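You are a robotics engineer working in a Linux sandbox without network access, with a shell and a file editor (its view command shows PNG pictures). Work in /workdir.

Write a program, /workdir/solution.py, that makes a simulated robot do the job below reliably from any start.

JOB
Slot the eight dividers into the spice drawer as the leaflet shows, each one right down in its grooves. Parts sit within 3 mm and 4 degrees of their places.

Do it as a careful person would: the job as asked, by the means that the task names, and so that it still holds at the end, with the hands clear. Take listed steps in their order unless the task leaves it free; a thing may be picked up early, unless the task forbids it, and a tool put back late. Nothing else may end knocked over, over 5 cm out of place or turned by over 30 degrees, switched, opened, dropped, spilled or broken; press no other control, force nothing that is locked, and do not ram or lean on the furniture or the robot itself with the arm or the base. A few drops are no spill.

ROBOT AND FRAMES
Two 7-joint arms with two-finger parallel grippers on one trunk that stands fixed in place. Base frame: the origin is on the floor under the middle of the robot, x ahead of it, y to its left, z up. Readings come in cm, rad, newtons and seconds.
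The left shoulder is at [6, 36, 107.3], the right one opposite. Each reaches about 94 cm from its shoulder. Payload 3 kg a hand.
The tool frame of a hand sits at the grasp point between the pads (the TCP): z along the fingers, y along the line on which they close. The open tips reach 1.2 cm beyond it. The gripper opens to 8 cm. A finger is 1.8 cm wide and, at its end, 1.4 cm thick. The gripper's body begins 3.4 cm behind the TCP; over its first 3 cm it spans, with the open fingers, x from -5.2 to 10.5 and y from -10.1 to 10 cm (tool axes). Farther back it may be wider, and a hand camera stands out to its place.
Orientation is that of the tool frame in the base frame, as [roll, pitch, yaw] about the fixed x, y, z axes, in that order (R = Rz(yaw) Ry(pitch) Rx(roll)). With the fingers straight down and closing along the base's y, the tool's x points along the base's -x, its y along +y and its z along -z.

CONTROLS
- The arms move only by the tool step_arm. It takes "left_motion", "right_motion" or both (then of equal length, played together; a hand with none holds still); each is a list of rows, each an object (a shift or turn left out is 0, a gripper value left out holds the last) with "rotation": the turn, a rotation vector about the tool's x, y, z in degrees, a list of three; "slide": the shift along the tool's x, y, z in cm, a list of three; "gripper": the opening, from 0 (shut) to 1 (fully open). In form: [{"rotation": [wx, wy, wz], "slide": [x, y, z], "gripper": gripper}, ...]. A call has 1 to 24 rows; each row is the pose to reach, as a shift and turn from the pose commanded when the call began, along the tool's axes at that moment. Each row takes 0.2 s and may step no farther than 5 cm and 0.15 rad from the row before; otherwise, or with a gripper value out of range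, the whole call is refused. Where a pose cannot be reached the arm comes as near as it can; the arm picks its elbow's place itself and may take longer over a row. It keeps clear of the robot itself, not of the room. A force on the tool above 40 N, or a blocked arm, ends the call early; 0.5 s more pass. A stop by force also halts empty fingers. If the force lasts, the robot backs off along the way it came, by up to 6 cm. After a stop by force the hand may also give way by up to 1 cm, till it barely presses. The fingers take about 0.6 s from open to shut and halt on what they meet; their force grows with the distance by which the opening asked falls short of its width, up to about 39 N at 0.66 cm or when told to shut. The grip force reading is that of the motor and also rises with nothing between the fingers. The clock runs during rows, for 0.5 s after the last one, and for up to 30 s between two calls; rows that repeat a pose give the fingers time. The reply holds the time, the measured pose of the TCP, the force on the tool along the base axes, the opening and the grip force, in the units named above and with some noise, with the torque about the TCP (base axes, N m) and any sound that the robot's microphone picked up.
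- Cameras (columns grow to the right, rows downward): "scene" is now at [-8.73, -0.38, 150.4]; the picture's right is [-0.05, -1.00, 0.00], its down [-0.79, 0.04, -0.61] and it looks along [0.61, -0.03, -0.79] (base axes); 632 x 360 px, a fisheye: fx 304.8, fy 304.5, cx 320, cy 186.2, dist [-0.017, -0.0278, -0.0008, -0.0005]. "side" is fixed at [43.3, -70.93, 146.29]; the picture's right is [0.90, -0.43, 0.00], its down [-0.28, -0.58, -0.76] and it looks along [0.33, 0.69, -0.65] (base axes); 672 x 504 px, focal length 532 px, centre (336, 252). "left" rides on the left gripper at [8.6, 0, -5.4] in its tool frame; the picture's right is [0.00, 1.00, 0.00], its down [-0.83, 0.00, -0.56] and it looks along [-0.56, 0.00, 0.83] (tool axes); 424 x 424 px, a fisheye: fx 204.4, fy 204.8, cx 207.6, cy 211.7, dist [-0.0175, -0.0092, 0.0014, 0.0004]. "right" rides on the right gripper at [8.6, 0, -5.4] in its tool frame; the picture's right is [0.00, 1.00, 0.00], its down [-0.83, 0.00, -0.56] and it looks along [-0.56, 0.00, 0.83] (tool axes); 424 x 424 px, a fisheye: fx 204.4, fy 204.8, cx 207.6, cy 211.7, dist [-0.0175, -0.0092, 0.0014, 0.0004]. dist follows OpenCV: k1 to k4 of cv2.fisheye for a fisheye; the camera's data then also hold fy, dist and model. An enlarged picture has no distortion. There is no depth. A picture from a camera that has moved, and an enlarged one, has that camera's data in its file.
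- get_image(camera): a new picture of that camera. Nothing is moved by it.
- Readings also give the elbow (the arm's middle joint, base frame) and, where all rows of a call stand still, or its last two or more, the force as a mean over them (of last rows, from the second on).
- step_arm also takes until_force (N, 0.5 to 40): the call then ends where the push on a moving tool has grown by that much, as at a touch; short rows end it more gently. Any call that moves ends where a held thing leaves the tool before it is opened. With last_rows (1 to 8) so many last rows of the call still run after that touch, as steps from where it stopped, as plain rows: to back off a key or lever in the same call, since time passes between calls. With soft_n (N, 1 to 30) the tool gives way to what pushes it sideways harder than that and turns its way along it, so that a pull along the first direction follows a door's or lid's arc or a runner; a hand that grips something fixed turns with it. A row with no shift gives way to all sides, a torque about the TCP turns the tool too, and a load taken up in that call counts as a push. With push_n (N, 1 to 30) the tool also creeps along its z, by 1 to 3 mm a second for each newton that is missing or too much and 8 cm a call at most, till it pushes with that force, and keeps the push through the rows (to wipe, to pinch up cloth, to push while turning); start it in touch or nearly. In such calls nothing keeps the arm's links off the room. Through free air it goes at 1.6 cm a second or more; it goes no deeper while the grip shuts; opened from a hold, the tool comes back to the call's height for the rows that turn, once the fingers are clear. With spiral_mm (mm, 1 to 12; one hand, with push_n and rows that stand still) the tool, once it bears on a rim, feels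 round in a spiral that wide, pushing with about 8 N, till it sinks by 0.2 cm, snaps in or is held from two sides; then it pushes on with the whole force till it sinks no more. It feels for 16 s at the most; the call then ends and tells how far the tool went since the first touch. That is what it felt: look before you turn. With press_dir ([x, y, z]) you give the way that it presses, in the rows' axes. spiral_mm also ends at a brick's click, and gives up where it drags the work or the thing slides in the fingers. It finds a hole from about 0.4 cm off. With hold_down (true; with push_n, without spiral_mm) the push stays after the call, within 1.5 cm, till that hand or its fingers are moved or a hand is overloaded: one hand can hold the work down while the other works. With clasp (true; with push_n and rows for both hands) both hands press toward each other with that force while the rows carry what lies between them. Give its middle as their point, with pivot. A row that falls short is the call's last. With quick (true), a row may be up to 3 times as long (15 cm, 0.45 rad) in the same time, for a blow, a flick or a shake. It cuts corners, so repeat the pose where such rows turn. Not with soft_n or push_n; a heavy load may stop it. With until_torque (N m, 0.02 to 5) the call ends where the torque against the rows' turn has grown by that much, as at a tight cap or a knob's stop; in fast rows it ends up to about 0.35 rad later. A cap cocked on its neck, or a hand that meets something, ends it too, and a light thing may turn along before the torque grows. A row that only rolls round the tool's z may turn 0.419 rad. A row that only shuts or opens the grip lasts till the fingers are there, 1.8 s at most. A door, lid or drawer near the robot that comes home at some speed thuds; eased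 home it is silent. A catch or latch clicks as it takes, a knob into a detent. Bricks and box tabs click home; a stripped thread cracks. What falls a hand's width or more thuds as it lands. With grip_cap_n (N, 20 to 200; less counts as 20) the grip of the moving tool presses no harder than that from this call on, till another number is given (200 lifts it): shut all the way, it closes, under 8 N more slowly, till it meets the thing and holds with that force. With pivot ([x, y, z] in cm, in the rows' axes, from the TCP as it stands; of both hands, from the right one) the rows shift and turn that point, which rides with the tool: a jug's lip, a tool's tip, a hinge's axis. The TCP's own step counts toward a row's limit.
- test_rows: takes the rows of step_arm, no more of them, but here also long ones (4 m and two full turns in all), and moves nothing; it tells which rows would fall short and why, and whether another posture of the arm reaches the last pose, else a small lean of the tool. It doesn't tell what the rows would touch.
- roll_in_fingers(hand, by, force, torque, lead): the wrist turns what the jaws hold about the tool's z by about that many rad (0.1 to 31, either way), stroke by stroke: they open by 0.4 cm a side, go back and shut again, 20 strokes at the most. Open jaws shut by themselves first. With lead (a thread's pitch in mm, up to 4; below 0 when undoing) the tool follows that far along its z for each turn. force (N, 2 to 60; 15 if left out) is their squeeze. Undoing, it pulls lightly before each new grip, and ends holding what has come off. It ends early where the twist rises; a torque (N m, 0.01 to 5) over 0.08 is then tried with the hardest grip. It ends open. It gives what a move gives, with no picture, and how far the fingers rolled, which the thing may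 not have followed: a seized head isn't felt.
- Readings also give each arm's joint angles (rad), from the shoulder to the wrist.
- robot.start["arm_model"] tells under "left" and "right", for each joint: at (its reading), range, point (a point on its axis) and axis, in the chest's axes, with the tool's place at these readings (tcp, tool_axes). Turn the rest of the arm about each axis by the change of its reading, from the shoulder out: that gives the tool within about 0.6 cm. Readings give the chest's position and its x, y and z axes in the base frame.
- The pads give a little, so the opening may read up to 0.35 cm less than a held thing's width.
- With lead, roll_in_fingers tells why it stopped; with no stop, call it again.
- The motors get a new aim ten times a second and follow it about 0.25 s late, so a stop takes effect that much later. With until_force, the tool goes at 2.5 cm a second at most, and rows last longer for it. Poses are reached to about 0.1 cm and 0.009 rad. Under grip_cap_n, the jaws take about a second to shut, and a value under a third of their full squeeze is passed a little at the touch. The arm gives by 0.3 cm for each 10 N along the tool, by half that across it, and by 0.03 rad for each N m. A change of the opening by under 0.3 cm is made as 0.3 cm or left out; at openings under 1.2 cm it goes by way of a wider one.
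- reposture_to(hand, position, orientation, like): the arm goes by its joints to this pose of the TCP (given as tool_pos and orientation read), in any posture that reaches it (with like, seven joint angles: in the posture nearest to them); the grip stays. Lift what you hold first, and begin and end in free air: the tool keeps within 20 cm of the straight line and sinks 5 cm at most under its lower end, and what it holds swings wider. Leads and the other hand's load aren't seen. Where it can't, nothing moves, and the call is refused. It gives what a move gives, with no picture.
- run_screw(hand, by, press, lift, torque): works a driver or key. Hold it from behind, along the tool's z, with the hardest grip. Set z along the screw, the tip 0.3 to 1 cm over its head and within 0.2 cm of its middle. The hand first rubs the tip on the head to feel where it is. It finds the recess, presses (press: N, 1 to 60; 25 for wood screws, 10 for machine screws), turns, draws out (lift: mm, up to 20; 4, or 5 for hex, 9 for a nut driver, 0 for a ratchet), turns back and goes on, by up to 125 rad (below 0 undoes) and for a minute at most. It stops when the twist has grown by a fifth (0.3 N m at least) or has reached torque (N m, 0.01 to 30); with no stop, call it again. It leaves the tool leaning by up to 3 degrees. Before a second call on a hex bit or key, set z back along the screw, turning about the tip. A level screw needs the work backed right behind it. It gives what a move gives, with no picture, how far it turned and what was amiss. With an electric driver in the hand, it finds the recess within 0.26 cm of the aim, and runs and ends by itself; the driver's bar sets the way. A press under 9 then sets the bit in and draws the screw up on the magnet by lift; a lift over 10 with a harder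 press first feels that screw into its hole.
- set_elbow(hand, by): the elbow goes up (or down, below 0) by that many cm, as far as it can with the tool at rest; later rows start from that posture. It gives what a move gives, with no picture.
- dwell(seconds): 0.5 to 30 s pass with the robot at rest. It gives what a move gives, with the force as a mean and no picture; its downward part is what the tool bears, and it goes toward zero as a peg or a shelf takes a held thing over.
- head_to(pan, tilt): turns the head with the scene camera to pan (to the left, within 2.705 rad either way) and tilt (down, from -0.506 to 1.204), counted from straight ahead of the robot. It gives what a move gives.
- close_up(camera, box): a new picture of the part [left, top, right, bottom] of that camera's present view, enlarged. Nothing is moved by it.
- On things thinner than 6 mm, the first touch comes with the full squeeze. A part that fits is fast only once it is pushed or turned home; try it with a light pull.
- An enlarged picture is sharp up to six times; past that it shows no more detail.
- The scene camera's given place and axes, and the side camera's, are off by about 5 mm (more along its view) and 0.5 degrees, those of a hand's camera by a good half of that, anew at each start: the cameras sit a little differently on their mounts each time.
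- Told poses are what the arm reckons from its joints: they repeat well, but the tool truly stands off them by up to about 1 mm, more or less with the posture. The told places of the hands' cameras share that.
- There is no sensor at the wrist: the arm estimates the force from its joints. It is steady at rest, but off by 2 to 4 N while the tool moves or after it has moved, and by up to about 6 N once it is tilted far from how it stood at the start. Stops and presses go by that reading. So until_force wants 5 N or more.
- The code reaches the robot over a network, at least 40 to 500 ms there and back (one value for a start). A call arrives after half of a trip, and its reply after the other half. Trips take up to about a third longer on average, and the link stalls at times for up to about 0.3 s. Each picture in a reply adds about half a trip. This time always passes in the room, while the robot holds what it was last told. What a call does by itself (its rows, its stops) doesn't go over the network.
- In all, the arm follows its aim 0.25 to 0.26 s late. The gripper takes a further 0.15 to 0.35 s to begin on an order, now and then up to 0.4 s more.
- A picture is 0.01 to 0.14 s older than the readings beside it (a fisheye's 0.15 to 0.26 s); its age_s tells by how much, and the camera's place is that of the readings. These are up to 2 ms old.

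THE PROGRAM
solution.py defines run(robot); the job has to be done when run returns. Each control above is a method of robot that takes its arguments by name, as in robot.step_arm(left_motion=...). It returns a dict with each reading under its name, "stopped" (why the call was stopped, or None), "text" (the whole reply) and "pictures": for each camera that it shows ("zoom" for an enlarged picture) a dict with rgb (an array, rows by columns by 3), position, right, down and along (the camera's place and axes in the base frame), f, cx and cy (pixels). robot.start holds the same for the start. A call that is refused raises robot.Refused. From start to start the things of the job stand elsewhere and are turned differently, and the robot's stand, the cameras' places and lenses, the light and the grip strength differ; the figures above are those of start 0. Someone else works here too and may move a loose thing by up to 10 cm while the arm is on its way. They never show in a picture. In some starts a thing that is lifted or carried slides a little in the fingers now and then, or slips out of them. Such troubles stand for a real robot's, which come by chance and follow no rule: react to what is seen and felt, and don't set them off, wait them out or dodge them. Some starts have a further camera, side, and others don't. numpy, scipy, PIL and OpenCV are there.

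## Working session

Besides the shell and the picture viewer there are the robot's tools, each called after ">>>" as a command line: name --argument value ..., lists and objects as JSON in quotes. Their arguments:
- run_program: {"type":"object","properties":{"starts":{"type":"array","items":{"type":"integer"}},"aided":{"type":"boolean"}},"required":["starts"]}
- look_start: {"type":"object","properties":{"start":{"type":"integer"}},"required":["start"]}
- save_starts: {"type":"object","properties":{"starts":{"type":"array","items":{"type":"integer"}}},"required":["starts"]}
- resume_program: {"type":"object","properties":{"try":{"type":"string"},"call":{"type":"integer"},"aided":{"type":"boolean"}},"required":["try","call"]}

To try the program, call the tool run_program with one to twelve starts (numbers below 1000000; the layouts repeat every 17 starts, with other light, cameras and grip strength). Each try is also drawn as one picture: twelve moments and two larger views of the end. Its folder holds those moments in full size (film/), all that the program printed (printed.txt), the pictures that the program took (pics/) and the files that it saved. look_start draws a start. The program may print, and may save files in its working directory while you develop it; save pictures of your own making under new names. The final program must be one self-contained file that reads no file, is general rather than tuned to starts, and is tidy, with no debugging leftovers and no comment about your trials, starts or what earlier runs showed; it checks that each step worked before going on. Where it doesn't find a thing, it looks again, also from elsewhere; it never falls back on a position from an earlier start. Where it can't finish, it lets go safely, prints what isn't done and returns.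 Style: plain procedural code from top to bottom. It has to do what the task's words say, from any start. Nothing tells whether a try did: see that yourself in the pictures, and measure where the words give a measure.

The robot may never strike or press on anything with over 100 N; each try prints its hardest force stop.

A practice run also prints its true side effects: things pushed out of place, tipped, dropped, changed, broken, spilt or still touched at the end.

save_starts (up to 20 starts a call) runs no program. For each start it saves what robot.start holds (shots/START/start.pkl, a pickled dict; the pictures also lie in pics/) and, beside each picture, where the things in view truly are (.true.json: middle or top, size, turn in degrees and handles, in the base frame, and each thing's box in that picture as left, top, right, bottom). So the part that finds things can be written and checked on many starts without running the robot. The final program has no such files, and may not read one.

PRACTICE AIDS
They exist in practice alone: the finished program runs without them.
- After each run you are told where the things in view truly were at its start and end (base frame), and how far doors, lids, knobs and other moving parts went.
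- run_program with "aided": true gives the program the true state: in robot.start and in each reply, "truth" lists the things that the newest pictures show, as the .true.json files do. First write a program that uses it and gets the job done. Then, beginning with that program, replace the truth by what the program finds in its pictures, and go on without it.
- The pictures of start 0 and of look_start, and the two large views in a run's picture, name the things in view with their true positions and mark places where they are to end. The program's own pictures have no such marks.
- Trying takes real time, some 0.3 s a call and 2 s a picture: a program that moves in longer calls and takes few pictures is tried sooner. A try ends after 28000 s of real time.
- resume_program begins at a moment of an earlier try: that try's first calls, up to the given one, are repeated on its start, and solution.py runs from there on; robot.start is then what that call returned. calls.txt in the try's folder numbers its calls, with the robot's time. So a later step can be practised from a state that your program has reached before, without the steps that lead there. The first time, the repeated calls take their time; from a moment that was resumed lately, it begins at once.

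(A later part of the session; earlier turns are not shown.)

```bash
cd /workdir; ls; wc -l src/*.py solution.py; cat build.sh; cat dev/tail_drop.py; cat src/10_head.py src/20_shapes.py
```

```text
__pycache__
build.sh
dev
pics
runs
shots
solution.py
src
start0
view
   120 src/10_head.py
    96 src/20_shapes.py
   358 src/30_see.py
   158 src/40_robot.py
   167 src/50_plan.py
   437 src/60_job.py
  1369 solution.py
  2705 total
#!/bin/bash
# build.sh dev|final
cd /workdir
if [ "$1" = final ]; then cat src/*.py | grep -v '# DBG$' | python3 -c "import sys,re; sys.stdout.write(re.sub(r'\n{4,}','\n\n\n',sys.stdin.read()).rstrip()+'\n')" > solution.py
else cat src/*.py > solution.py; [ -n "$2" ] && cat "$2" >> solution.py; fi
python3 -m py_compile solution.py && wc -l solution.py


# injects a drop into the first carry of chosen dividers
_rng = np.random.default_rng()
_insert, _rows_to, _plan = insert, rows_to, {"seen": [], "drop": None}
FIRST = None
def rows_to(job, hand, goal, pace):
    rows, last = _rows_to(job, hand, goal, pace)
    if _plan["drop"] is not None:
        t = np.interp(_plan["drop"], [x * x * (3 - 2 * x) for x in np.linspace(0, 1, 50)], np.linspace(0, 1, 50))
        k = int(np.clip(t * len(rows), 1, len(rows) - 1)); _plan["drop"] = None
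        rows = rows[:k + 3]; rows[k] = dict(rows[k], gripper=0.2)
        job["now"] = job["robot"].step_arm(**{hand + "_motion": rows})
        set_grip(job, hand, 0)
        log('DROPPED at', say(tool(job, hand) @ DOWN))
        raise Trouble("injected drop")
    return rows, last
def insert(job, goal):
    part = job["held"]["part"]
    if not any(p is part for p in _plan["seen"]):
        _plan["seen"].append(part)
        if len(_plan["seen"]) > _plan["first"]: _plan["drop"] = _rng.uniform(0, 1)
    _insert(job, goal)
_run = run
def run(robot):
    import traceback, builtins
    global print
    print = log
    _plan["first"] = FIRST if FIRST is not None else int(_rng.choice([0, 2, 4, 6]))
    try:
        _run(robot)
    except Exception:
        log(traceback.format_exc()); builtins.print('FAILED', traceback.format_exc()[-200:])
"""Slot the eight dividers into the spice drawer as its leaflet shows.

The drawer, the two stands and the dividers are found by fitting their shapes to the edges in the pictures.
The drawer is drawn into reach, the dividers go in in the leaflet's order (long, cross, short), each is
checked in its place, and the drawer is slid back. Lengths are in cm, poses are 4 x 4 matrices in the base frame.
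"""
import itertools

import cv2
import numpy as np
from numpy.linalg import inv, norm
from scipy.ndimage import gaussian_filter1d, maximum_filter1d
from scipy.spatial.transform import Rotation

# The furniture and the parts. The drawer's frame lies on the table under the middle of its inside, with x to the
# right as seen from its front. A divider's frame lies in the middle of its top edge, with x along it.
TABLE = 74.0
FLOOR, RIM, PANEL, BASE = 0.8, 6.0, 6.8, 0.9
HALF_WIDE, HALF_DEEP = 17.0, 11.6
COLUMNS, ROWS = 5.6 * np.arange(-2, 3), np.array([-3.8, 3.8])
HEIGHT, THICK, GROOVE, CHAMFER, CORNER = 5.0, 0.6, 0.66, 0.15, 0.2
TOP = FLOOR + HEIGHT
LENGTH = {"long": 33.9, "cross": 23.1, "short": 9.3}
SLOTS = {"long": COLUMNS, "cross": ROWS, "short": np.array([3.1])}
LANES = (-6.75, -2.25, 2.25, 6.75)

# The leaflet: kind, place and heading in the drawer of each divider, step by step.
LEAFLET = ([("long", 0.0, y, 0) for y in ROWS]
           + [("cross", COLUMNS[i], 0.0, 90) for i in (0, 1, 2, 4)]
           + [("short", COLUMNS[3], 6.9, -90), ("short", COLUMNS[3], -6.9, 90)])

# Where a divider may be held, counted from its middle toward the hand's camera, with the drawback of each spot,
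# and how far under its top edge the grasp point lies.
HOLDS = {"long": ((2.8, 0), (8.4, 0.5), (-2.8, 0.5), (14, 5)), "cross": ((5.7, 0), (7.5, 0.7), (9.5, 2.5), (2.2, 5)),
         "short": ((0, 0), (2.6, 1))}
BITE = 0.9

# Where a divider that lies flat may be taken across its height.
FLAT_HOLDS = {"long": (2.8, 8.4, 13.5), "cross": (1.5, 5.7, 9), "short": (3.6,)}

# The robot. SIDE is +1 for the left arm, and DOWN is the tool with its fingers down and its camera toward -x.
SIDE = {"left": 1, "right": -1}
DOWN = np.diag([-1.0, 1.0, -1.0, 1.0])

# What the faces are made of, and their tones (log brightness, warmth, greenness) when upright and when level.
WOOD, FELT, GREEN, BAMBOO, DARK, STEEL, SHADE, DESK, HAND, SLOT, BLOCK = range(11)
TONE = np.array([[[4.42, 0.79, 0.03], [4.88, 0.65, 0.07]], [[4.30, 0.03, 0.03]] * 2, [[4.30, 0.44, 0.30]] * 2,
                 [[4.45, 0.78, 0.14], [5.10, 0.57, 0.125]], [[3.90, 0.76, 0.01], [4.40, 0.68, 0.0]],
                 [[4.90, 0.10, 0.03]] * 2, [[3.70, 0.70, 0.02]] * 2, [[4.75, 0.65, 0.04]] * 2, [[5.0, 0.0, 0.0]] * 2,
                 [[3.90, 0.78, 0.14]] * 2, [[3.89, 0.77, 0.04], [4.70, 0.71, 0.05]]])
TONE_SPREAD = np.array([0.3, 0.12, 0.04])
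TO_TONE = np.array([[1 / 3, 1.0, -0.5], [1 / 3, 0.0, 1.0], [1 / 3, -1.0, -0.5]])

# How far a fit may move a thing along and about its own axes (cm, rad), as standard deviations.
ON_TABLE = np.array([3.0, 3.0, 0.08, 0.002, 0.002, 0.2])
ROUGHLY_ON_TABLE = np.array([3.0, 3.0, 0.3, 0.006, 0.006, 0.2])
IN_LANE = np.array([0.5, 0.08, 0.03, 0.03, 0.002, 0.008])
IN_GROOVES = np.array([0.05, 0.03, 0.5, 0.002, 0.03, 0.002])
IN_FINGERS = np.array([1.0, 0.1, 0.3, 0.001, 0.05, 0.005])
LOOSE = np.array([0.5, 0.5, 0.5, 0.1, 0.1, 0.1])
CAMERA_PLAY = np.array([0.3, 0.3, 0.3, 0.006, 0.006, 0.006])
import pickle  # DBG
LOG, KEPT = open('log.txt', 'w'), []  # DBG
def log(*a): print(*a, file=LOG, flush=True)  # DBG
def say(p): return '(%.2f %.2f %.2f | %.2f %.2f %.2f)' % (*p[:3, 3], *Rotation.from_matrix(p[:3, :3]).as_euler('xyz', degrees=True)[::-1])  # DBG
def keep(pic): KEPT.append(pic); pic['n'] = len(KEPT) - 1  # DBG
def note(name, **what):  # DBG
    light = lambda p: {k: (v.astype(np.uint8) if k == 'rgb' else v) for k, v in p.items()}  # DBG
    what['pics'] = [light(p) for p in what.get('pics', [])]  # DBG
    pickle.dump(what, open('n%03d_%s.pkl' % (len(KEPT), name), 'wb'))  # DBG


# ---------------------------------------------------------------- poses

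def frame(x=0.0, y=0.0, z=0.0, yaw=0.0, pitch=0.0, roll=0.0):
    """The pose at this place, turned by these angles in degrees."""
    pose = np.eye(4)
    pose[:3, :3] = Rotation.from_euler("xyz", [roll, pitch, yaw], degrees=True).as_matrix()
    pose[:3, 3] = x, y, z
    return pose


def nudge(step):
    """The pose given by a shift and a rotation vector."""
    pose = np.eye(4)
    pose[:3, :3] = Rotation.from_rotvec(step[3:]).as_matrix()
    pose[:3, 3] = step[:3]
    return pose


def step_between(start, end):
    """The shift and rotation vector, along the first pose's axes, that lead to the second."""
    change = inv(start) @ end
    return np.append(change[:3, 3], Rotation.from_matrix(change[:3, :3]).as_rotvec())


def place(pose, points):
    return np.asarray(points, float) @ pose[:3, :3].T + pose[:3, 3]


def raised(pose, by):
    return frame(z=by) @ pose


def yaw_of(pose):
    return np.degrees(np.arctan2(pose[1, 0], pose[0, 0]))


def levelled(pose, z=TABLE):
    return frame(pose[0, 3], pose[1, 3], z, yaw_of(pose))


def wrapped(angle):
    return (angle + 180) % 360 - 180


def unit(vectors):
    return vectors / np.maximum(norm(vectors, axis=-1, keepdims=True), 1e-9)


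# ---------------------------------------------------------------- shapes

def board(axis, along, across, height, stuff, chamfers=(0, 0, 0, 0), ends=None):
    """An upright convex board that runs along x (axis 0) or y; its chamfers go round from the first low corner."""
    (a, b), (near, far), (low, high), c = sorted(along), sorted(across), height, chamfers
    ring = [(a, low + c[0]), (a + c[0], low), (b - c[1], low), (b, low + c[1]),
            (b, high - c[2]), (b - c[2], high), (a + c[3], high), (a, high - c[3])]
    ring = np.array([p for p, q in zip(ring, ring[1:] + ring[:1]) if p != q], float)
    order = [axis, 1 - axis, 2]
    front, back = (np.insert(ring, 1, side, axis=1)[:, order] for side in (near, far))
    run = unit(np.roll(ring, -1, 0) - ring)
    normals = np.vstack([np.column_stack([run[:, 1], 0 * run[:, 0], -run[:, 0]]), [[0, -1, 0], [0, 1, 0]]])[:, order]
    planes = np.column_stack([normals, np.append((normals[:-2] * front).sum(1), [-near, far])])
    pairs = (front, np.roll(front, -1, 0)), (back, np.roll(back, -1, 0)), (front, back)
    faces = np.where(abs(normals[:, axis]) > 0.9, stuff if ends is None else ends, stuff)
    return np.resize(planes, (10, 4)), np.resize(faces, 10), np.concatenate([np.stack(p, 1) for p in pairs])


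def thing(kind, boards, pose=None):
    """A rigid thing made of boards; its pose is None as long as it has not been found."""
    planes, faces, edges = zip(*boards)
    corners = np.concatenate(edges).reshape(-1, 3)
    return {"kind": kind, "pose": pose, "planes": np.array(planes, np.float32), "faces": np.array(faces),
            "edges": np.concatenate(edges), "low": corners.min(0), "high": corners.max(0)}


def pieces(half, gaps):
    """The stretches that are left of a length when grooves are cut at these places."""
    return list(zip([-half, *(gaps + GROOVE / 2)], [*(gaps - GROOVE / 2), half]))


def make_drawer():
    boards = [board(0, (-HALF_WIDE, HALF_WIDE), (-HALF_DEEP, HALF_DEEP), (0, FLOOR), FELT),
              board(0, (-18.8, 18.8), (-13.99, -12.4), (0, PANEL), WOOD),
              board(0, (-18.8, 18.8), (-14.0, -13.99), (0, PANEL), GREEN),
              board(0, (-5.95, 5.95), (-16.2, -15.5), (3.35, 4.05), STEEL)]
    walls = (0, HALF_WIDE, HALF_DEEP, COLUMNS), (1, HALF_DEEP - 0.4, HALF_WIDE, ROWS)
    for side, (axis, half, out, grooves) in itertools.product((-1, 1), walls):
        boards.append(board(axis, (-half - 0.8, half + 0.8), (side * out, side * (out + 0.8)), (0, RIM), WOOD))
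        boards.append(board(axis, (1 - half, half - 1), (side * out, side * (out - 0.004)), (0, RIM - 0.01), SHADE))
        boards += [board(axis, piece, (side * out, side * (out - 0.4)), (FLOOR, RIM), WOOD,
                         (0, 0, CHAMFER, CHAMFER), SHADE) for piece in pieces(half, grooves)]
    return thing("drawer", boards)


def make_divider(kind):
    across, boards = (-THICK / 2, THICK / 2), []
    for i, piece in enumerate(pieces(LENGTH[kind] / 2, SLOTS[kind])):
        first, last = CORNER * (i == 0), CORNER * (i == len(SLOTS[kind]))
        chamfers = (first, last, last or CHAMFER, first or CHAMFER)
        chamfers = chamfers if kind == "long" else chamfers[::-1]
        boards.append(board(0, piece, across, (-HEIGHT, 0), BAMBOO, chamfers, SLOT if kind == "long" else None))
    bridge = (-HEIGHT, -HEIGHT / 2) if kind == "long" else (-HEIGHT / 2, 0)
    boards += [board(0, (x - GROOVE / 2, x + GROOVE / 2), across, bridge, BAMBOO) for x in SLOTS[kind]]
    return thing(kind, boards)


def make_stand(half, blocks):
    boards = [board(0, (-8.95, 8.95), (-half, half), (0, BASE), DARK)]
    for x, y, side in itertools.product(LANES, blocks, (-1, 1)):
        boards.append(board(1, (y - 1.08, y + 1.08), (x + side * 0.41, x + side * 1.26), (BASE, 2.5), BLOCK))
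    return thing("stand", boards)


def make_hand(pose, opening):
    """A generous outline of the gripper: what lies behind it in a picture is not used."""
    boards = [board(0, (-2.6, 2.6), (-10.3, 10.3), (-12, -3.2), HAND)]
    for side in (-1, 1):
        inner = side * opening / 2
        boards.append(board(0, (-1.15, 1.15), (inner, inner + side * 1.9), (-1.2, 1.5), HAND))
        boards.append(board(0, (-1.3, 1.3), (inner + side * 0.5, inner + side * 3.1), (-3.3, -0.3), HAND))
    return thing("hand", boards, pose)


def handle(pose):
    """A thing without edges: at the head of a group, it gives the axes along and about which the group is moved."""
    return {"pose": pose, "edges": np.zeros((0, 2, 3))}


def corners_of(item, pose=None):
    """The eight corners of the box round a thing."""
    return place(item["pose"] if pose is None else pose, list(itertools.product(*zip(item["low"], item["high"]))))


def apart(item, pose):
    """How far the farthest corner of a thing is from where it would be at this pose."""
    return norm(corners_of(item) - corners_of(item, pose), axis=1).max()


def move_together(group, pose):
    """Gives the first thing of the group this pose and takes the others along."""
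    change = pose @ inv(group[0]["pose"])
    for item in group:
        item["pose"] = change @ item["pose"]
```

```bash
cd /workdir; cat src/30_see.py
```

```text
# ---------------------------------------------------------------- seeing

def project(pic, points):
    """Columns and rows at which these points show in a picture."""
    x, y, z = np.moveaxis((points - pic["eye"][:3, 3]) @ pic["eye"][:3, :3], -1, 0)
    scale = 1 / np.maximum(z, 1e-3)
    if pic.get("model") == "fisheye":
        off = np.hypot(x, y) + 1e-9
        angle = np.arctan2(off, z)
        scale = angle * np.polyval([*pic["dist"][::-1], 1], angle ** 2) / off
    return np.stack([pic["f"] * x * scale + pic["cx"], pic.get("fy", pic["f"]) * y * scale + pic["cy"]], -1)


def in_view(pic, points):
    pixels = project(pic, points)
    ahead = unit(points - pic["eye"][:3, 3]) @ pic["eye"][:3, 2] > (0.56 if pic.get("model") == "fisheye" else 0.3)
    return ahead & (pixels > 3).all(-1) & (pixels < np.array(pic["rgb"].shape[1::-1]) - 4).all(-1)


def colours(pic, pixels):
    pixels = pixels.astype(np.float32)
    return cv2.remap(pic["rgb"], pixels[..., 0], pixels[..., 1], cv2.INTER_LINEAR, borderMode=cv2.BORDER_REPLICATE)


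def cast(things, eye, rays):
    """Distance, stuff and normal of what each ray from the eye meets first, the table top included."""
    stuff, normal = np.full(len(rays), DESK), np.tile([0.0, 0.0, 1.0], (len(rays), 1))
    with np.errstate(divide="ignore", invalid="ignore"):
        depth = np.where(rays[:, 2] < -1e-3, (TABLE - eye[2]) / rays[:, 2], 1e4)
        for item in things:
            origin = place(inv(item["pose"]), eye).astype(np.float32)
            local = (rays @ item["pose"][:3, :3]).astype(np.float32)
            low, high = (item["low"] - origin) / local, (item["high"] - origin) / local
            near = np.flatnonzero(np.minimum(low, high).max(1) < np.minimum(np.maximum(low, high).min(1), depth))
            normals = item["planes"][..., :3].transpose(1, 0, 2)
            facing = normals @ local[near].T
            reach = (item["planes"][..., 3].T - normals @ origin)[..., None] / facing
            entries = np.where(facing < 0, reach, -np.inf)
            entry = entries.max(0)
            entry[(entry < 0) | (entry >= np.where(facing >= 0, reach, np.inf).min(0))] = np.inf
            ray = np.flatnonzero(entry.min(0) < depth[near])
            first = entry[:, ray].argmin(0)
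            face = entries[:, first, ray].argmax(0)
            depth[near[ray]], stuff[near[ray]] = entry[first, ray], item["faces"][first, face]
            normal[near[ray]] = normals[face, first] @ item["pose"][:3, :3].T
    return depth, stuff, normal


def tone_of(stuff, normal):
    return TONE[stuff, (normal[:, 2] > 0.85).astype(int)] / TONE_SPREAD


def outline(pic, group, scene):
    """Points on those edges of the group that the picture should show, with the change of tone across each."""
    eye = pic["eye"][:3, 3]
    edges = np.concatenate([place(item["pose"], item["edges"]) for item in group])
    run, sight = edges[:, 1] - edges[:, 0], edges.mean(1) - eye
    span = norm(np.cross(run, sight), axis=1) / (sight ** 2).sum(1) * pic["f"]
    count = np.where(span > 2.5, np.minimum(np.ceil(span / 6), 5 * norm(run, axis=1) + 3), 0).astype(int)
    edge = np.repeat(np.arange(len(edges)), count)
    share = (np.concatenate([np.arange(n) for n in count]) + 0.5) / count[edge]
    points = edges[edge, 0] + share[:, None] * run[edge]
    keep = np.intersect1d(np.flatnonzero(in_view(pic, points)), np.unique(points.round(2), True, axis=0)[1])
    points, along, length = points[keep], unit(run[edge[keep]]), norm(run[edge[keep]], axis=1)
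    across, distance = unit(np.cross(along, points - eye)), norm(points - eye, axis=1)
    pixel = project(pic, points)
    lengthwise = unit(project(pic, points + 0.01 * along) - pixel)
    crosswise = (project(pic, points + 0.01 * across) - pixel) / 0.01
    crosswise -= lengthwise * (crosswise * lengthwise).sum(1, keepdims=True)
    size = 1 / np.maximum(norm(crosswise, axis=1), 1e-3)
    hits = [cast(scene + pic["hands"], eye, unit(points + by * size[:, None] * across - eye))
            for by in (-0.02, 0.02, -1.5, 1.5)]
    gap = np.minimum(hits[0][0], hits[1][0]) - distance
    keep = abs(gap) < 0.05
    for depth, stuff, _ in hits[2:]:
        keep &= (stuff != HAND) | (depth > distance)
    for (depth, stuff, normal), (other_depth, other_stuff, other_normal) in (hits[:2], hits[2:]):
        keep &= (stuff != other_stuff) | ((normal * other_normal).sum(1) < 0.9) | (abs(depth - other_depth) > 1)
    marks = {"point": points, "across": across, "size": size, "pixel": pixel, "lengthwise": lengthwise,
             "crosswise": unit(crosswise), "change": tone_of(*hits[3][1:]) - tone_of(*hits[2][1:]),
             "worth": np.where(length < 0.7, 3, 1), "either": (hits[2][1] == BAMBOO) & (hits[3][1] == BAMBOO)}
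    return {name: values[keep] for name, values in marks.items()}


def scan(pic, marks, reach):
    """Across each edge point, every half pixel: the slope of the colour, and its part that is as expected."""
    steps = np.arange(-2 * reach, 2 * reach + 1) / 2
    line = marks["pixel"][:, None] + steps[:, None] * marks["crosswise"][:, None]
    strip = np.mean([colours(pic, line + by * marks["lengthwise"][:, None]) for by in range(-2, 3)], axis=0)
    slope = 2 * gaussian_filter1d(strip, 1.6, axis=1, order=1, mode="nearest")
    tones = slope / (gaussian_filter1d(strip, 2, axis=1, mode="nearest") + 8) @ TO_TONE / TONE_SPREAD
    expected = (tones * unit(marks["change"])[:, None]).sum(2)
    return steps, norm(slope, axis=2), np.where(marks["either"][:, None], abs(tones[..., 0]), expected)


def find_edges(pic, marks, reach):
    """Adds to the marks how far off (cm) the nearest fitting edge in the picture lies, and how much it counts."""
    steps, slope, expected = scan(pic, marks, reach + 2)
    clear = norm(marks["change"], axis=1)
    peak = (slope >= np.roll(slope, 1, 1)) & (slope > np.roll(slope, -1, 1)) & (abs(steps) <= reach) & (slope > 2.5)
    peak &= (expected > 0.04) | (clear[:, None] < 1.2)
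    merit = peak * np.minimum(slope, 25) * np.exp(-1.5 * (steps / reach) ** 2)
    best = merit.argmax(1).clip(1, len(steps) - 2)
    before, at, after = (slope[np.arange(len(best)), best + by] for by in (-1, 0, 1))
    marks["off"] = (steps[best] + 0.25 * (before - after) / np.minimum(before - 2 * at + after, -1e-6)) * marks["size"]
    marks["weight"] = peak.any(1) * np.minimum(at / 12, 1) * np.clip(clear, 0.5, 1)
    return marks


def leverage(marks, pose):
    """How far each edge point moves across its edge for a shift along, or a turn about, the axes of a pose."""
    turning = np.cross(marks["point"] - pose[:3, 3], marks["across"])
    return np.hstack([marks["across"] @ pose[:3, :3], turning @ pose[:3, :3]])


def outlines(pics, group, scene):
    pairs = [(pic, outline(pic, group, scene)) for pic in pics]
    return [(pic, marks) for pic, marks in pairs if len(marks["size"])]


def sweep(pics, group, scene, ranges, slack=0.0):
    """Moves the group, within these ranges along and about its axes, to where most of its edges are met."""
    free = np.flatnonzero(ranges)
    ticks = np.array(list(itertools.product(np.linspace(-1, 1, 17), repeat=len(free))), np.float32)
    grid, votes = ticks * np.asarray(ranges, np.float32)[free], np.zeros(len(ticks))
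    for pic, marks in outlines(pics, group, scene):
        lever = (leverage(marks, group[0]["pose"])[:, free] / marks["size"][:, None]).astype(np.float32)
        farthest = abs(lever) @ grid[-1]
        reach = int(min(farthest.max(), 160)) + 6
        steps, _, expected = scan(pic, marks, reach)
        weights = norm(marks["change"], axis=1).clip(0, 2) * marks["worth"]
        for row, arm, blur, weight in zip(expected, lever, farthest / 16 + slack / marks["size"], weights):
            row = gaussian_filter1d(maximum_filter1d(np.tanh(row / 0.3).clip(-0.2, 1), 1 + 2 * int(blur)), 1 + blur)
            votes += weight * np.interp(grid @ arm, steps, row - row.mean(), 0, 0)
    step = np.zeros(6)
    step[free] = grid[np.argmax(votes - 0.01 * np.ptp(votes) * (ticks ** 2).sum(1))]
    move_together(group, group[0]["pose"] @ nudge(step))


def solve(lever, off, spread, weight, strayed, play):
    """The step that best removes the offsets, heeding no outliers, for a thing that has strayed from its anchor."""
    lever, off, step = lever / spread[:, None], off / spread, np.zeros(len(play))
    for width in (6, 3, 2, 1.5, 1.5):
        trust = weight / (1 + ((off - lever @ step) / width) ** 2) / 6
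        step = np.linalg.solve(lever.T * trust @ lever + np.diag(play ** -2.0),
                               lever.T * trust @ off - strayed / play ** 2)
    return step


def joined(all_marks):
    """Offsets, their spreads and their weights, of several pictures in one row."""
    off, size, weight = (np.concatenate([m[name] for m in all_marks]) for name in ("off", "size", "weight"))
    return off, np.hypot(0.5 * size, 0.008), weight


def support(pics, group, scene):
    """The share of the group's clear edges that the pictures show just where they are expected."""
    met = clear = 0
    for pic, marks in outlines(pics, group, scene):
        marks = find_edges(pic, marks, 2)
        counts = norm(marks["change"], axis=1) > 1.5
        met += (counts & (marks["weight"] > 0) & (abs(marks["off"]) < np.hypot(marks["size"], 0.02))).sum()
        clear += counts.sum()
    return met / (clear + 5)


def fit(pics, group, scene, play, anchor=None, reaches=(5, 3, 2, 2)):
    """Moves the group onto the edges in the pictures, staying near the anchor pose; returns its support."""
    anchor = group[0]["pose"] if anchor is None else anchor
    for reach in reaches:
        found = [find_edges(pic, marks, reach) for pic, marks in outlines(pics, group, scene)]
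        if not found:
            return 0.0
        pose = group[0]["pose"]
        lever = np.vstack([leverage(marks, pose) for marks in found])
        move_together(group, pose @ nudge(solve(lever, *joined(found), step_between(anchor, pose), play)))
    return support(pics, group, scene)


def agreement(pics, group, scene):
    """How closely the pictures show the edges of the group, from 0 to 1, with the short ones counting more."""
    found = [find_edges(pic, marks, 4) for pic, marks in outlines(pics, group, scene)]
    if not found:
        return 0.0
    off, spread, weight = joined(found)
    worth = np.concatenate([marks["worth"] for marks in found])
    return (worth * weight * np.exp(-0.5 * (off / spread) ** 2 / worth)).sum() / worth.sum()


def best_fit(pics, group, scene, play, guesses):
    """Fits the group from each guess: a pose, the sweeps from there and a handicap. It is left at the best."""
    tried = []
    for pose, sweeps, handicap in guesses:
        move_together(group, pose)
        for ranges in sweeps:
            sweep(pics, group, scene, ranges)
        fit(pics, group, scene, play)
        tried.append((agreement(pics, group, scene) - handicap, group[0]["pose"]))
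    move_together(group, max(tried, key=lambda trial: trial[0])[1])
    log('   tried', np.round([t[0] for t in tried], 2))  # DBG
    return support(pics, group, scene)


def fit_held(pics, part, scene):
    """Moves a divider onto its edges in the pictures of the hand that holds it; returns its support."""
    group = [handle(pics[0]["tool"]), part]
    sweep(pics, group, scene, (0, 0.35, 0, 0, 0, 0.012))
    pose, near, far = group[0]["pose"], (0.4, 0, 0.2, 0, 0.03, 0), (1.4, 0, 0.8, 0, 0.14, 0)
    return best_fit(pics, group, scene, IN_FINGERS, [(pose, [], 0), (pose, [near], 0.03), (pose, [far, near], 0.06)])


def turn_right_way(pics, part, flips, handicap=0.0):
    """Turns a divider's pose by that one of the flips after which the pictures show its slots best."""
    depth = -HEIGHT / 2 + (0.5 if part["kind"] == "long" else -0.5)
    spots = np.array([[[x + aside, 0, depth] for aside in (-0.9, 0, 0.9)] for x in SLOTS[part["kind"]]])
    poses, contrasts = [part["pose"] @ flip for flip in flips], []
    for pose in poses:
        contrast = 0.0
        for pic in pics:
            points = place(pose, spots + [0, THICK / 2 * np.sign(place(inv(pose), pic["eye"][:3, 3])[1]), 0])
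            tones = plan_tones(pic, points)
            contrast += (norm(tones[:, ::2] - tones[:, 1:2], axis=2).min(1) * in_view(pic, points).all(1)).mean()
        contrasts.append(contrast - handicap * bool(contrasts))
    log('   flips', np.round(contrasts, 1))  # DBG
    part["pose"] = poses[np.argmax(contrasts)]


def plan_grid(x_range, y_range, z, cell):
    x, y = np.meshgrid(np.arange(*x_range, cell), np.arange(*y_range, cell), indexing="ij")
    return np.dstack([x, y, np.full(x.shape, z)])


def plan_tones(pic, grid):
    """The tones that the picture shows at the points of a grid."""
    return np.log(colours(pic, project(pic, grid)) + 8) @ TO_TONE / TONE_SPREAD


def candidates(pic, group, middle, within, yaws):
    """The likeliest poses of a group near a spot on the table, by matching how it would look from above."""
    cell, half, z, eye = 0.5, norm(group[0]["high"][:2]) + 2, TABLE + TOP, pic["eye"][:3, 3]
    centre = middle - (middle - eye[:2]) * TOP / 2 / (eye[2] - TABLE)
    grid, patch = (plan_grid(*(centre + np.array([[-size], [size]])).T, z, cell) for size in (half + within, half))
    seen = cv2.GaussianBlur(plan_tones(pic, grid).astype(np.float32), (0, 0), 1.0)
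    rays, found = unit(patch.reshape(-1, 3) - eye), []
    for yaw in yaws:
        move_together(group, frame(*middle, TABLE, yaw))
        _, stuff, normal = cast(group, eye, rays)
        model = cv2.GaussianBlur(tone_of(stuff, normal).reshape(patch.shape).astype(np.float32), (0, 0), 1.0)
        mask = cv2.dilate((stuff != DESK).reshape(patch.shape[:2]).astype(np.float32), np.ones((7, 7)))
        likeness = np.nan_to_num(cv2.matchTemplate(seen, model, cv2.TM_CCOEFF_NORMED, mask=mask), posinf=0)
        _, score, _, (col, row) = cv2.minMaxLoc(likeness)
        found.append((score, frame(*(middle + grid[row, col, :2] - patch[0, 0, :2]), TABLE, yaw)))
    return sorted(found, key=lambda pair: -pair[0])


def search(pic, group, others, spots, within):
    """Looks for a group round these spots, apart from the others, and leaves it at the best pose; returns its support."""
    tried = []
    for spot in spots:
        _, rough = candidates(pic, group, np.array(spot), within, range(0, 360, 10))[0]
        taken = any(norm((rough - other["pose"])[:2, 3]) < 8 for other in others)
        for score, pose in candidates(pic, group, rough[:2, 3], 4, range(0, 360, 6))[:4]:
            move_together(group, pose)
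            sweep([pic], group, group + others, (2, 2, 0, 0, 0, 0.08))
            share = fit([pic], group, group + others, ROUGHLY_ON_TABLE) - taken
            tried.append((share + score, share, group[0]["pose"]))
    _, share, pose = max(tried, key=lambda trial: trial[0])
    move_together(group, pose)
    return share


def table_edge(pic, before):
    """Where along x the table's front edge runs: the strongest step from the floor's tone to a warmer one."""
    x, y = pic["eye"][:2, 3]
    grid = plan_grid((x - 16, before), (y - 15, y + 15), TABLE, 0.25)
    tones = np.where(in_view(pic, grid)[..., None], plan_tones(pic, grid), np.nan)
    slope = gaussian_filter1d(tones, 2, axis=0, order=1, mode="nearest")
    step = np.median(np.nan_to_num(slope[..., 1]), axis=1)
    return grid[step.argmax(), 0, 0], step.max()


def heights(scene, grid):
    """How high the known things stand at the points of a grid."""
    eye = grid.mean((0, 1)) + [0, 0, 2000]
    rays = unit(grid.reshape(-1, 3) - eye)
    return (eye[2] + cast(scene, eye, rays)[0] * rays[:, 2]).reshape(grid.shape[:2]).astype(np.float32)


def read_off(chart, grid, points):
    """The values that a chart over a grid has under these points."""
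    index = np.rint((points[..., :2] - grid[0, 0, :2]) / (grid[1, 0, 0] - grid[0, 0, 0])).astype(int)
    return chart[index[..., 0].clip(0, len(grid) - 1), index[..., 1].clip(0, grid.shape[1] - 1)]


def stray_bamboo(pic, scene, grid):
    """Along the rays through a grid: how much the picture speaks for a further divider, and from what height on."""
    eye = pic["eye"][:3, 3]
    rays = unit(grid.reshape(-1, 3) - eye)
    depth, stuff, normal = cast(scene + pic["hands"], eye, rays)
    stuff, level = stuff.reshape(grid.shape[:2]), normal[:, 2].reshape(grid.shape[:2]) > 0.85
    light, warm, green = cv2.GaussianBlur(plan_tones(pic, grid) * TONE_SPREAD, (0, 0), 1).transpose(2, 0, 1)
    seen = in_view(pic, grid) & (stuff != HAND)
    desk = seen & (stuff == DESK) & (warm > np.percentile(warm[seen], 40))
    light, green = light - np.median(light[desk]), green - np.median(green[desk])
    bamboo = np.clip((green + 0.03 * light.clip(0, 0.5) - 0.028) / 0.015, -1, 1)
    known = cv2.dilate(np.isin(stuff, (BAMBOO, SLOT, GREEN)).astype(np.uint8), np.ones((3, 3))) > 0
    worth = np.where(known, 0.1 + 0.5 * (light > 0.2) * ~level, 1)
    gain = seen * np.where(bamboo > 0, bamboo * worth, bamboo)
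    return gain.astype(np.float32), (eye[2] + depth * rays[:, 2]).reshape(stuff.shape)


def stray_score(views, grid, ground, points):
    """How well each set of points lies in stray bamboo in all views, and clear of the known things."""
    score = -2.0 * (points[..., 2] < read_off(ground, grid, points))
    for eye, gain, behind in views:
        through = eye + (points - eye) * (grid[0, 0, 2] - eye[2]) / (points[..., 2:] - eye[2])
        score += read_off(gain, grid, through) * (points[..., 2] > read_off(behind, grid, through) - 0.3) / len(views)
    return score.mean(-1)


def stray_poses(pics, part, scene):
    """Poses near a divider's last one at which it explains the stray bamboo in the pictures, by a random search."""
    chance, middle, half = np.random.default_rng(0), part["pose"][:3, 3], LENGTH[part["kind"]] / 2 - 0.3
    grid = plan_grid(*(middle[:2] + np.array([[-36], [36]])).T, TABLE + 3, 0.25)
    views = [(pic["eye"][:3, 3], *stray_bamboo(pic, scene, grid)) for pic in pics]
    ground = cv2.erode(heights(scene, grid), np.ones((3, 3)))
    lattice = np.array([[x, 0, z] for x in np.linspace(-half, half, 12) for z in (-2.2, 0, 2.2)])
    stages = [(spread, [(eye, cv2.GaussianBlur(gain, (0, 0), 1.5 * spread), behind) for eye, gain, behind in views])
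              for spread in np.geomspace(3, 0.1, 16)]
    found = []
    for roll in (0, 45, 90, 90, 135):
        centres = chance.normal([*middle[:2], TABLE + 4], [8, 8, 2], (6000, 3))
        turns = Rotation.from_euler("xyz", chance.normal([roll, 0, 0], [15, 200 / half, 999], (6000, 3)), degrees=True)
        for spread, blurred in stages:
            score = stray_score(blurred, grid, ground, centres[:, None] + lattice @ turns.as_matrix().transpose(0, 2, 1))
            best = np.repeat(np.argsort(-score)[:75], 20)
            pose = nudge(np.append(centres[best[0]], turns[best[0]].as_rotvec())) @ frame(z=HEIGHT / 2)
            steps = chance.normal(0, spread / 2, (len(best), 6)) * [1, 1, 1, 1 / 3, 1 / half, 1 / half]
            centres, turns = centres[best] + steps[:, :3], turns[best] * Rotation.from_rotvec(steps[:, 3:])
        found.append((score.max(), pose))
    return found


def fit_loose(pics, part, scene):
    """Finds how a divider lies that has fallen near its last pose; returns its support."""
    flips = [frame(yaw=turn) @ frame(z=-HEIGHT / 2, roll=roll) @ frame(z=HEIGHT / 2)
             for turn in (0, 180) for roll in (0, 180)]
    tried = []
    for score, part["pose"] in stray_poses(pics, part, scene):
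        fit(pics, [part], scene + [part], LOOSE, reaches=(6, 4, 3))
        turn_right_way(pics, part, flips)
        share = fit(pics, [part], scene + [part], LOOSE, reaches=(3, 2, 2))
        log('   stray', round(score, 2), round(share, 2), say(part['pose']))  # DBG
        tried.append((share + score, share, part["pose"]))
    _, share, part["pose"] = max(tried, key=lambda trial: trial[0])
    return share
```

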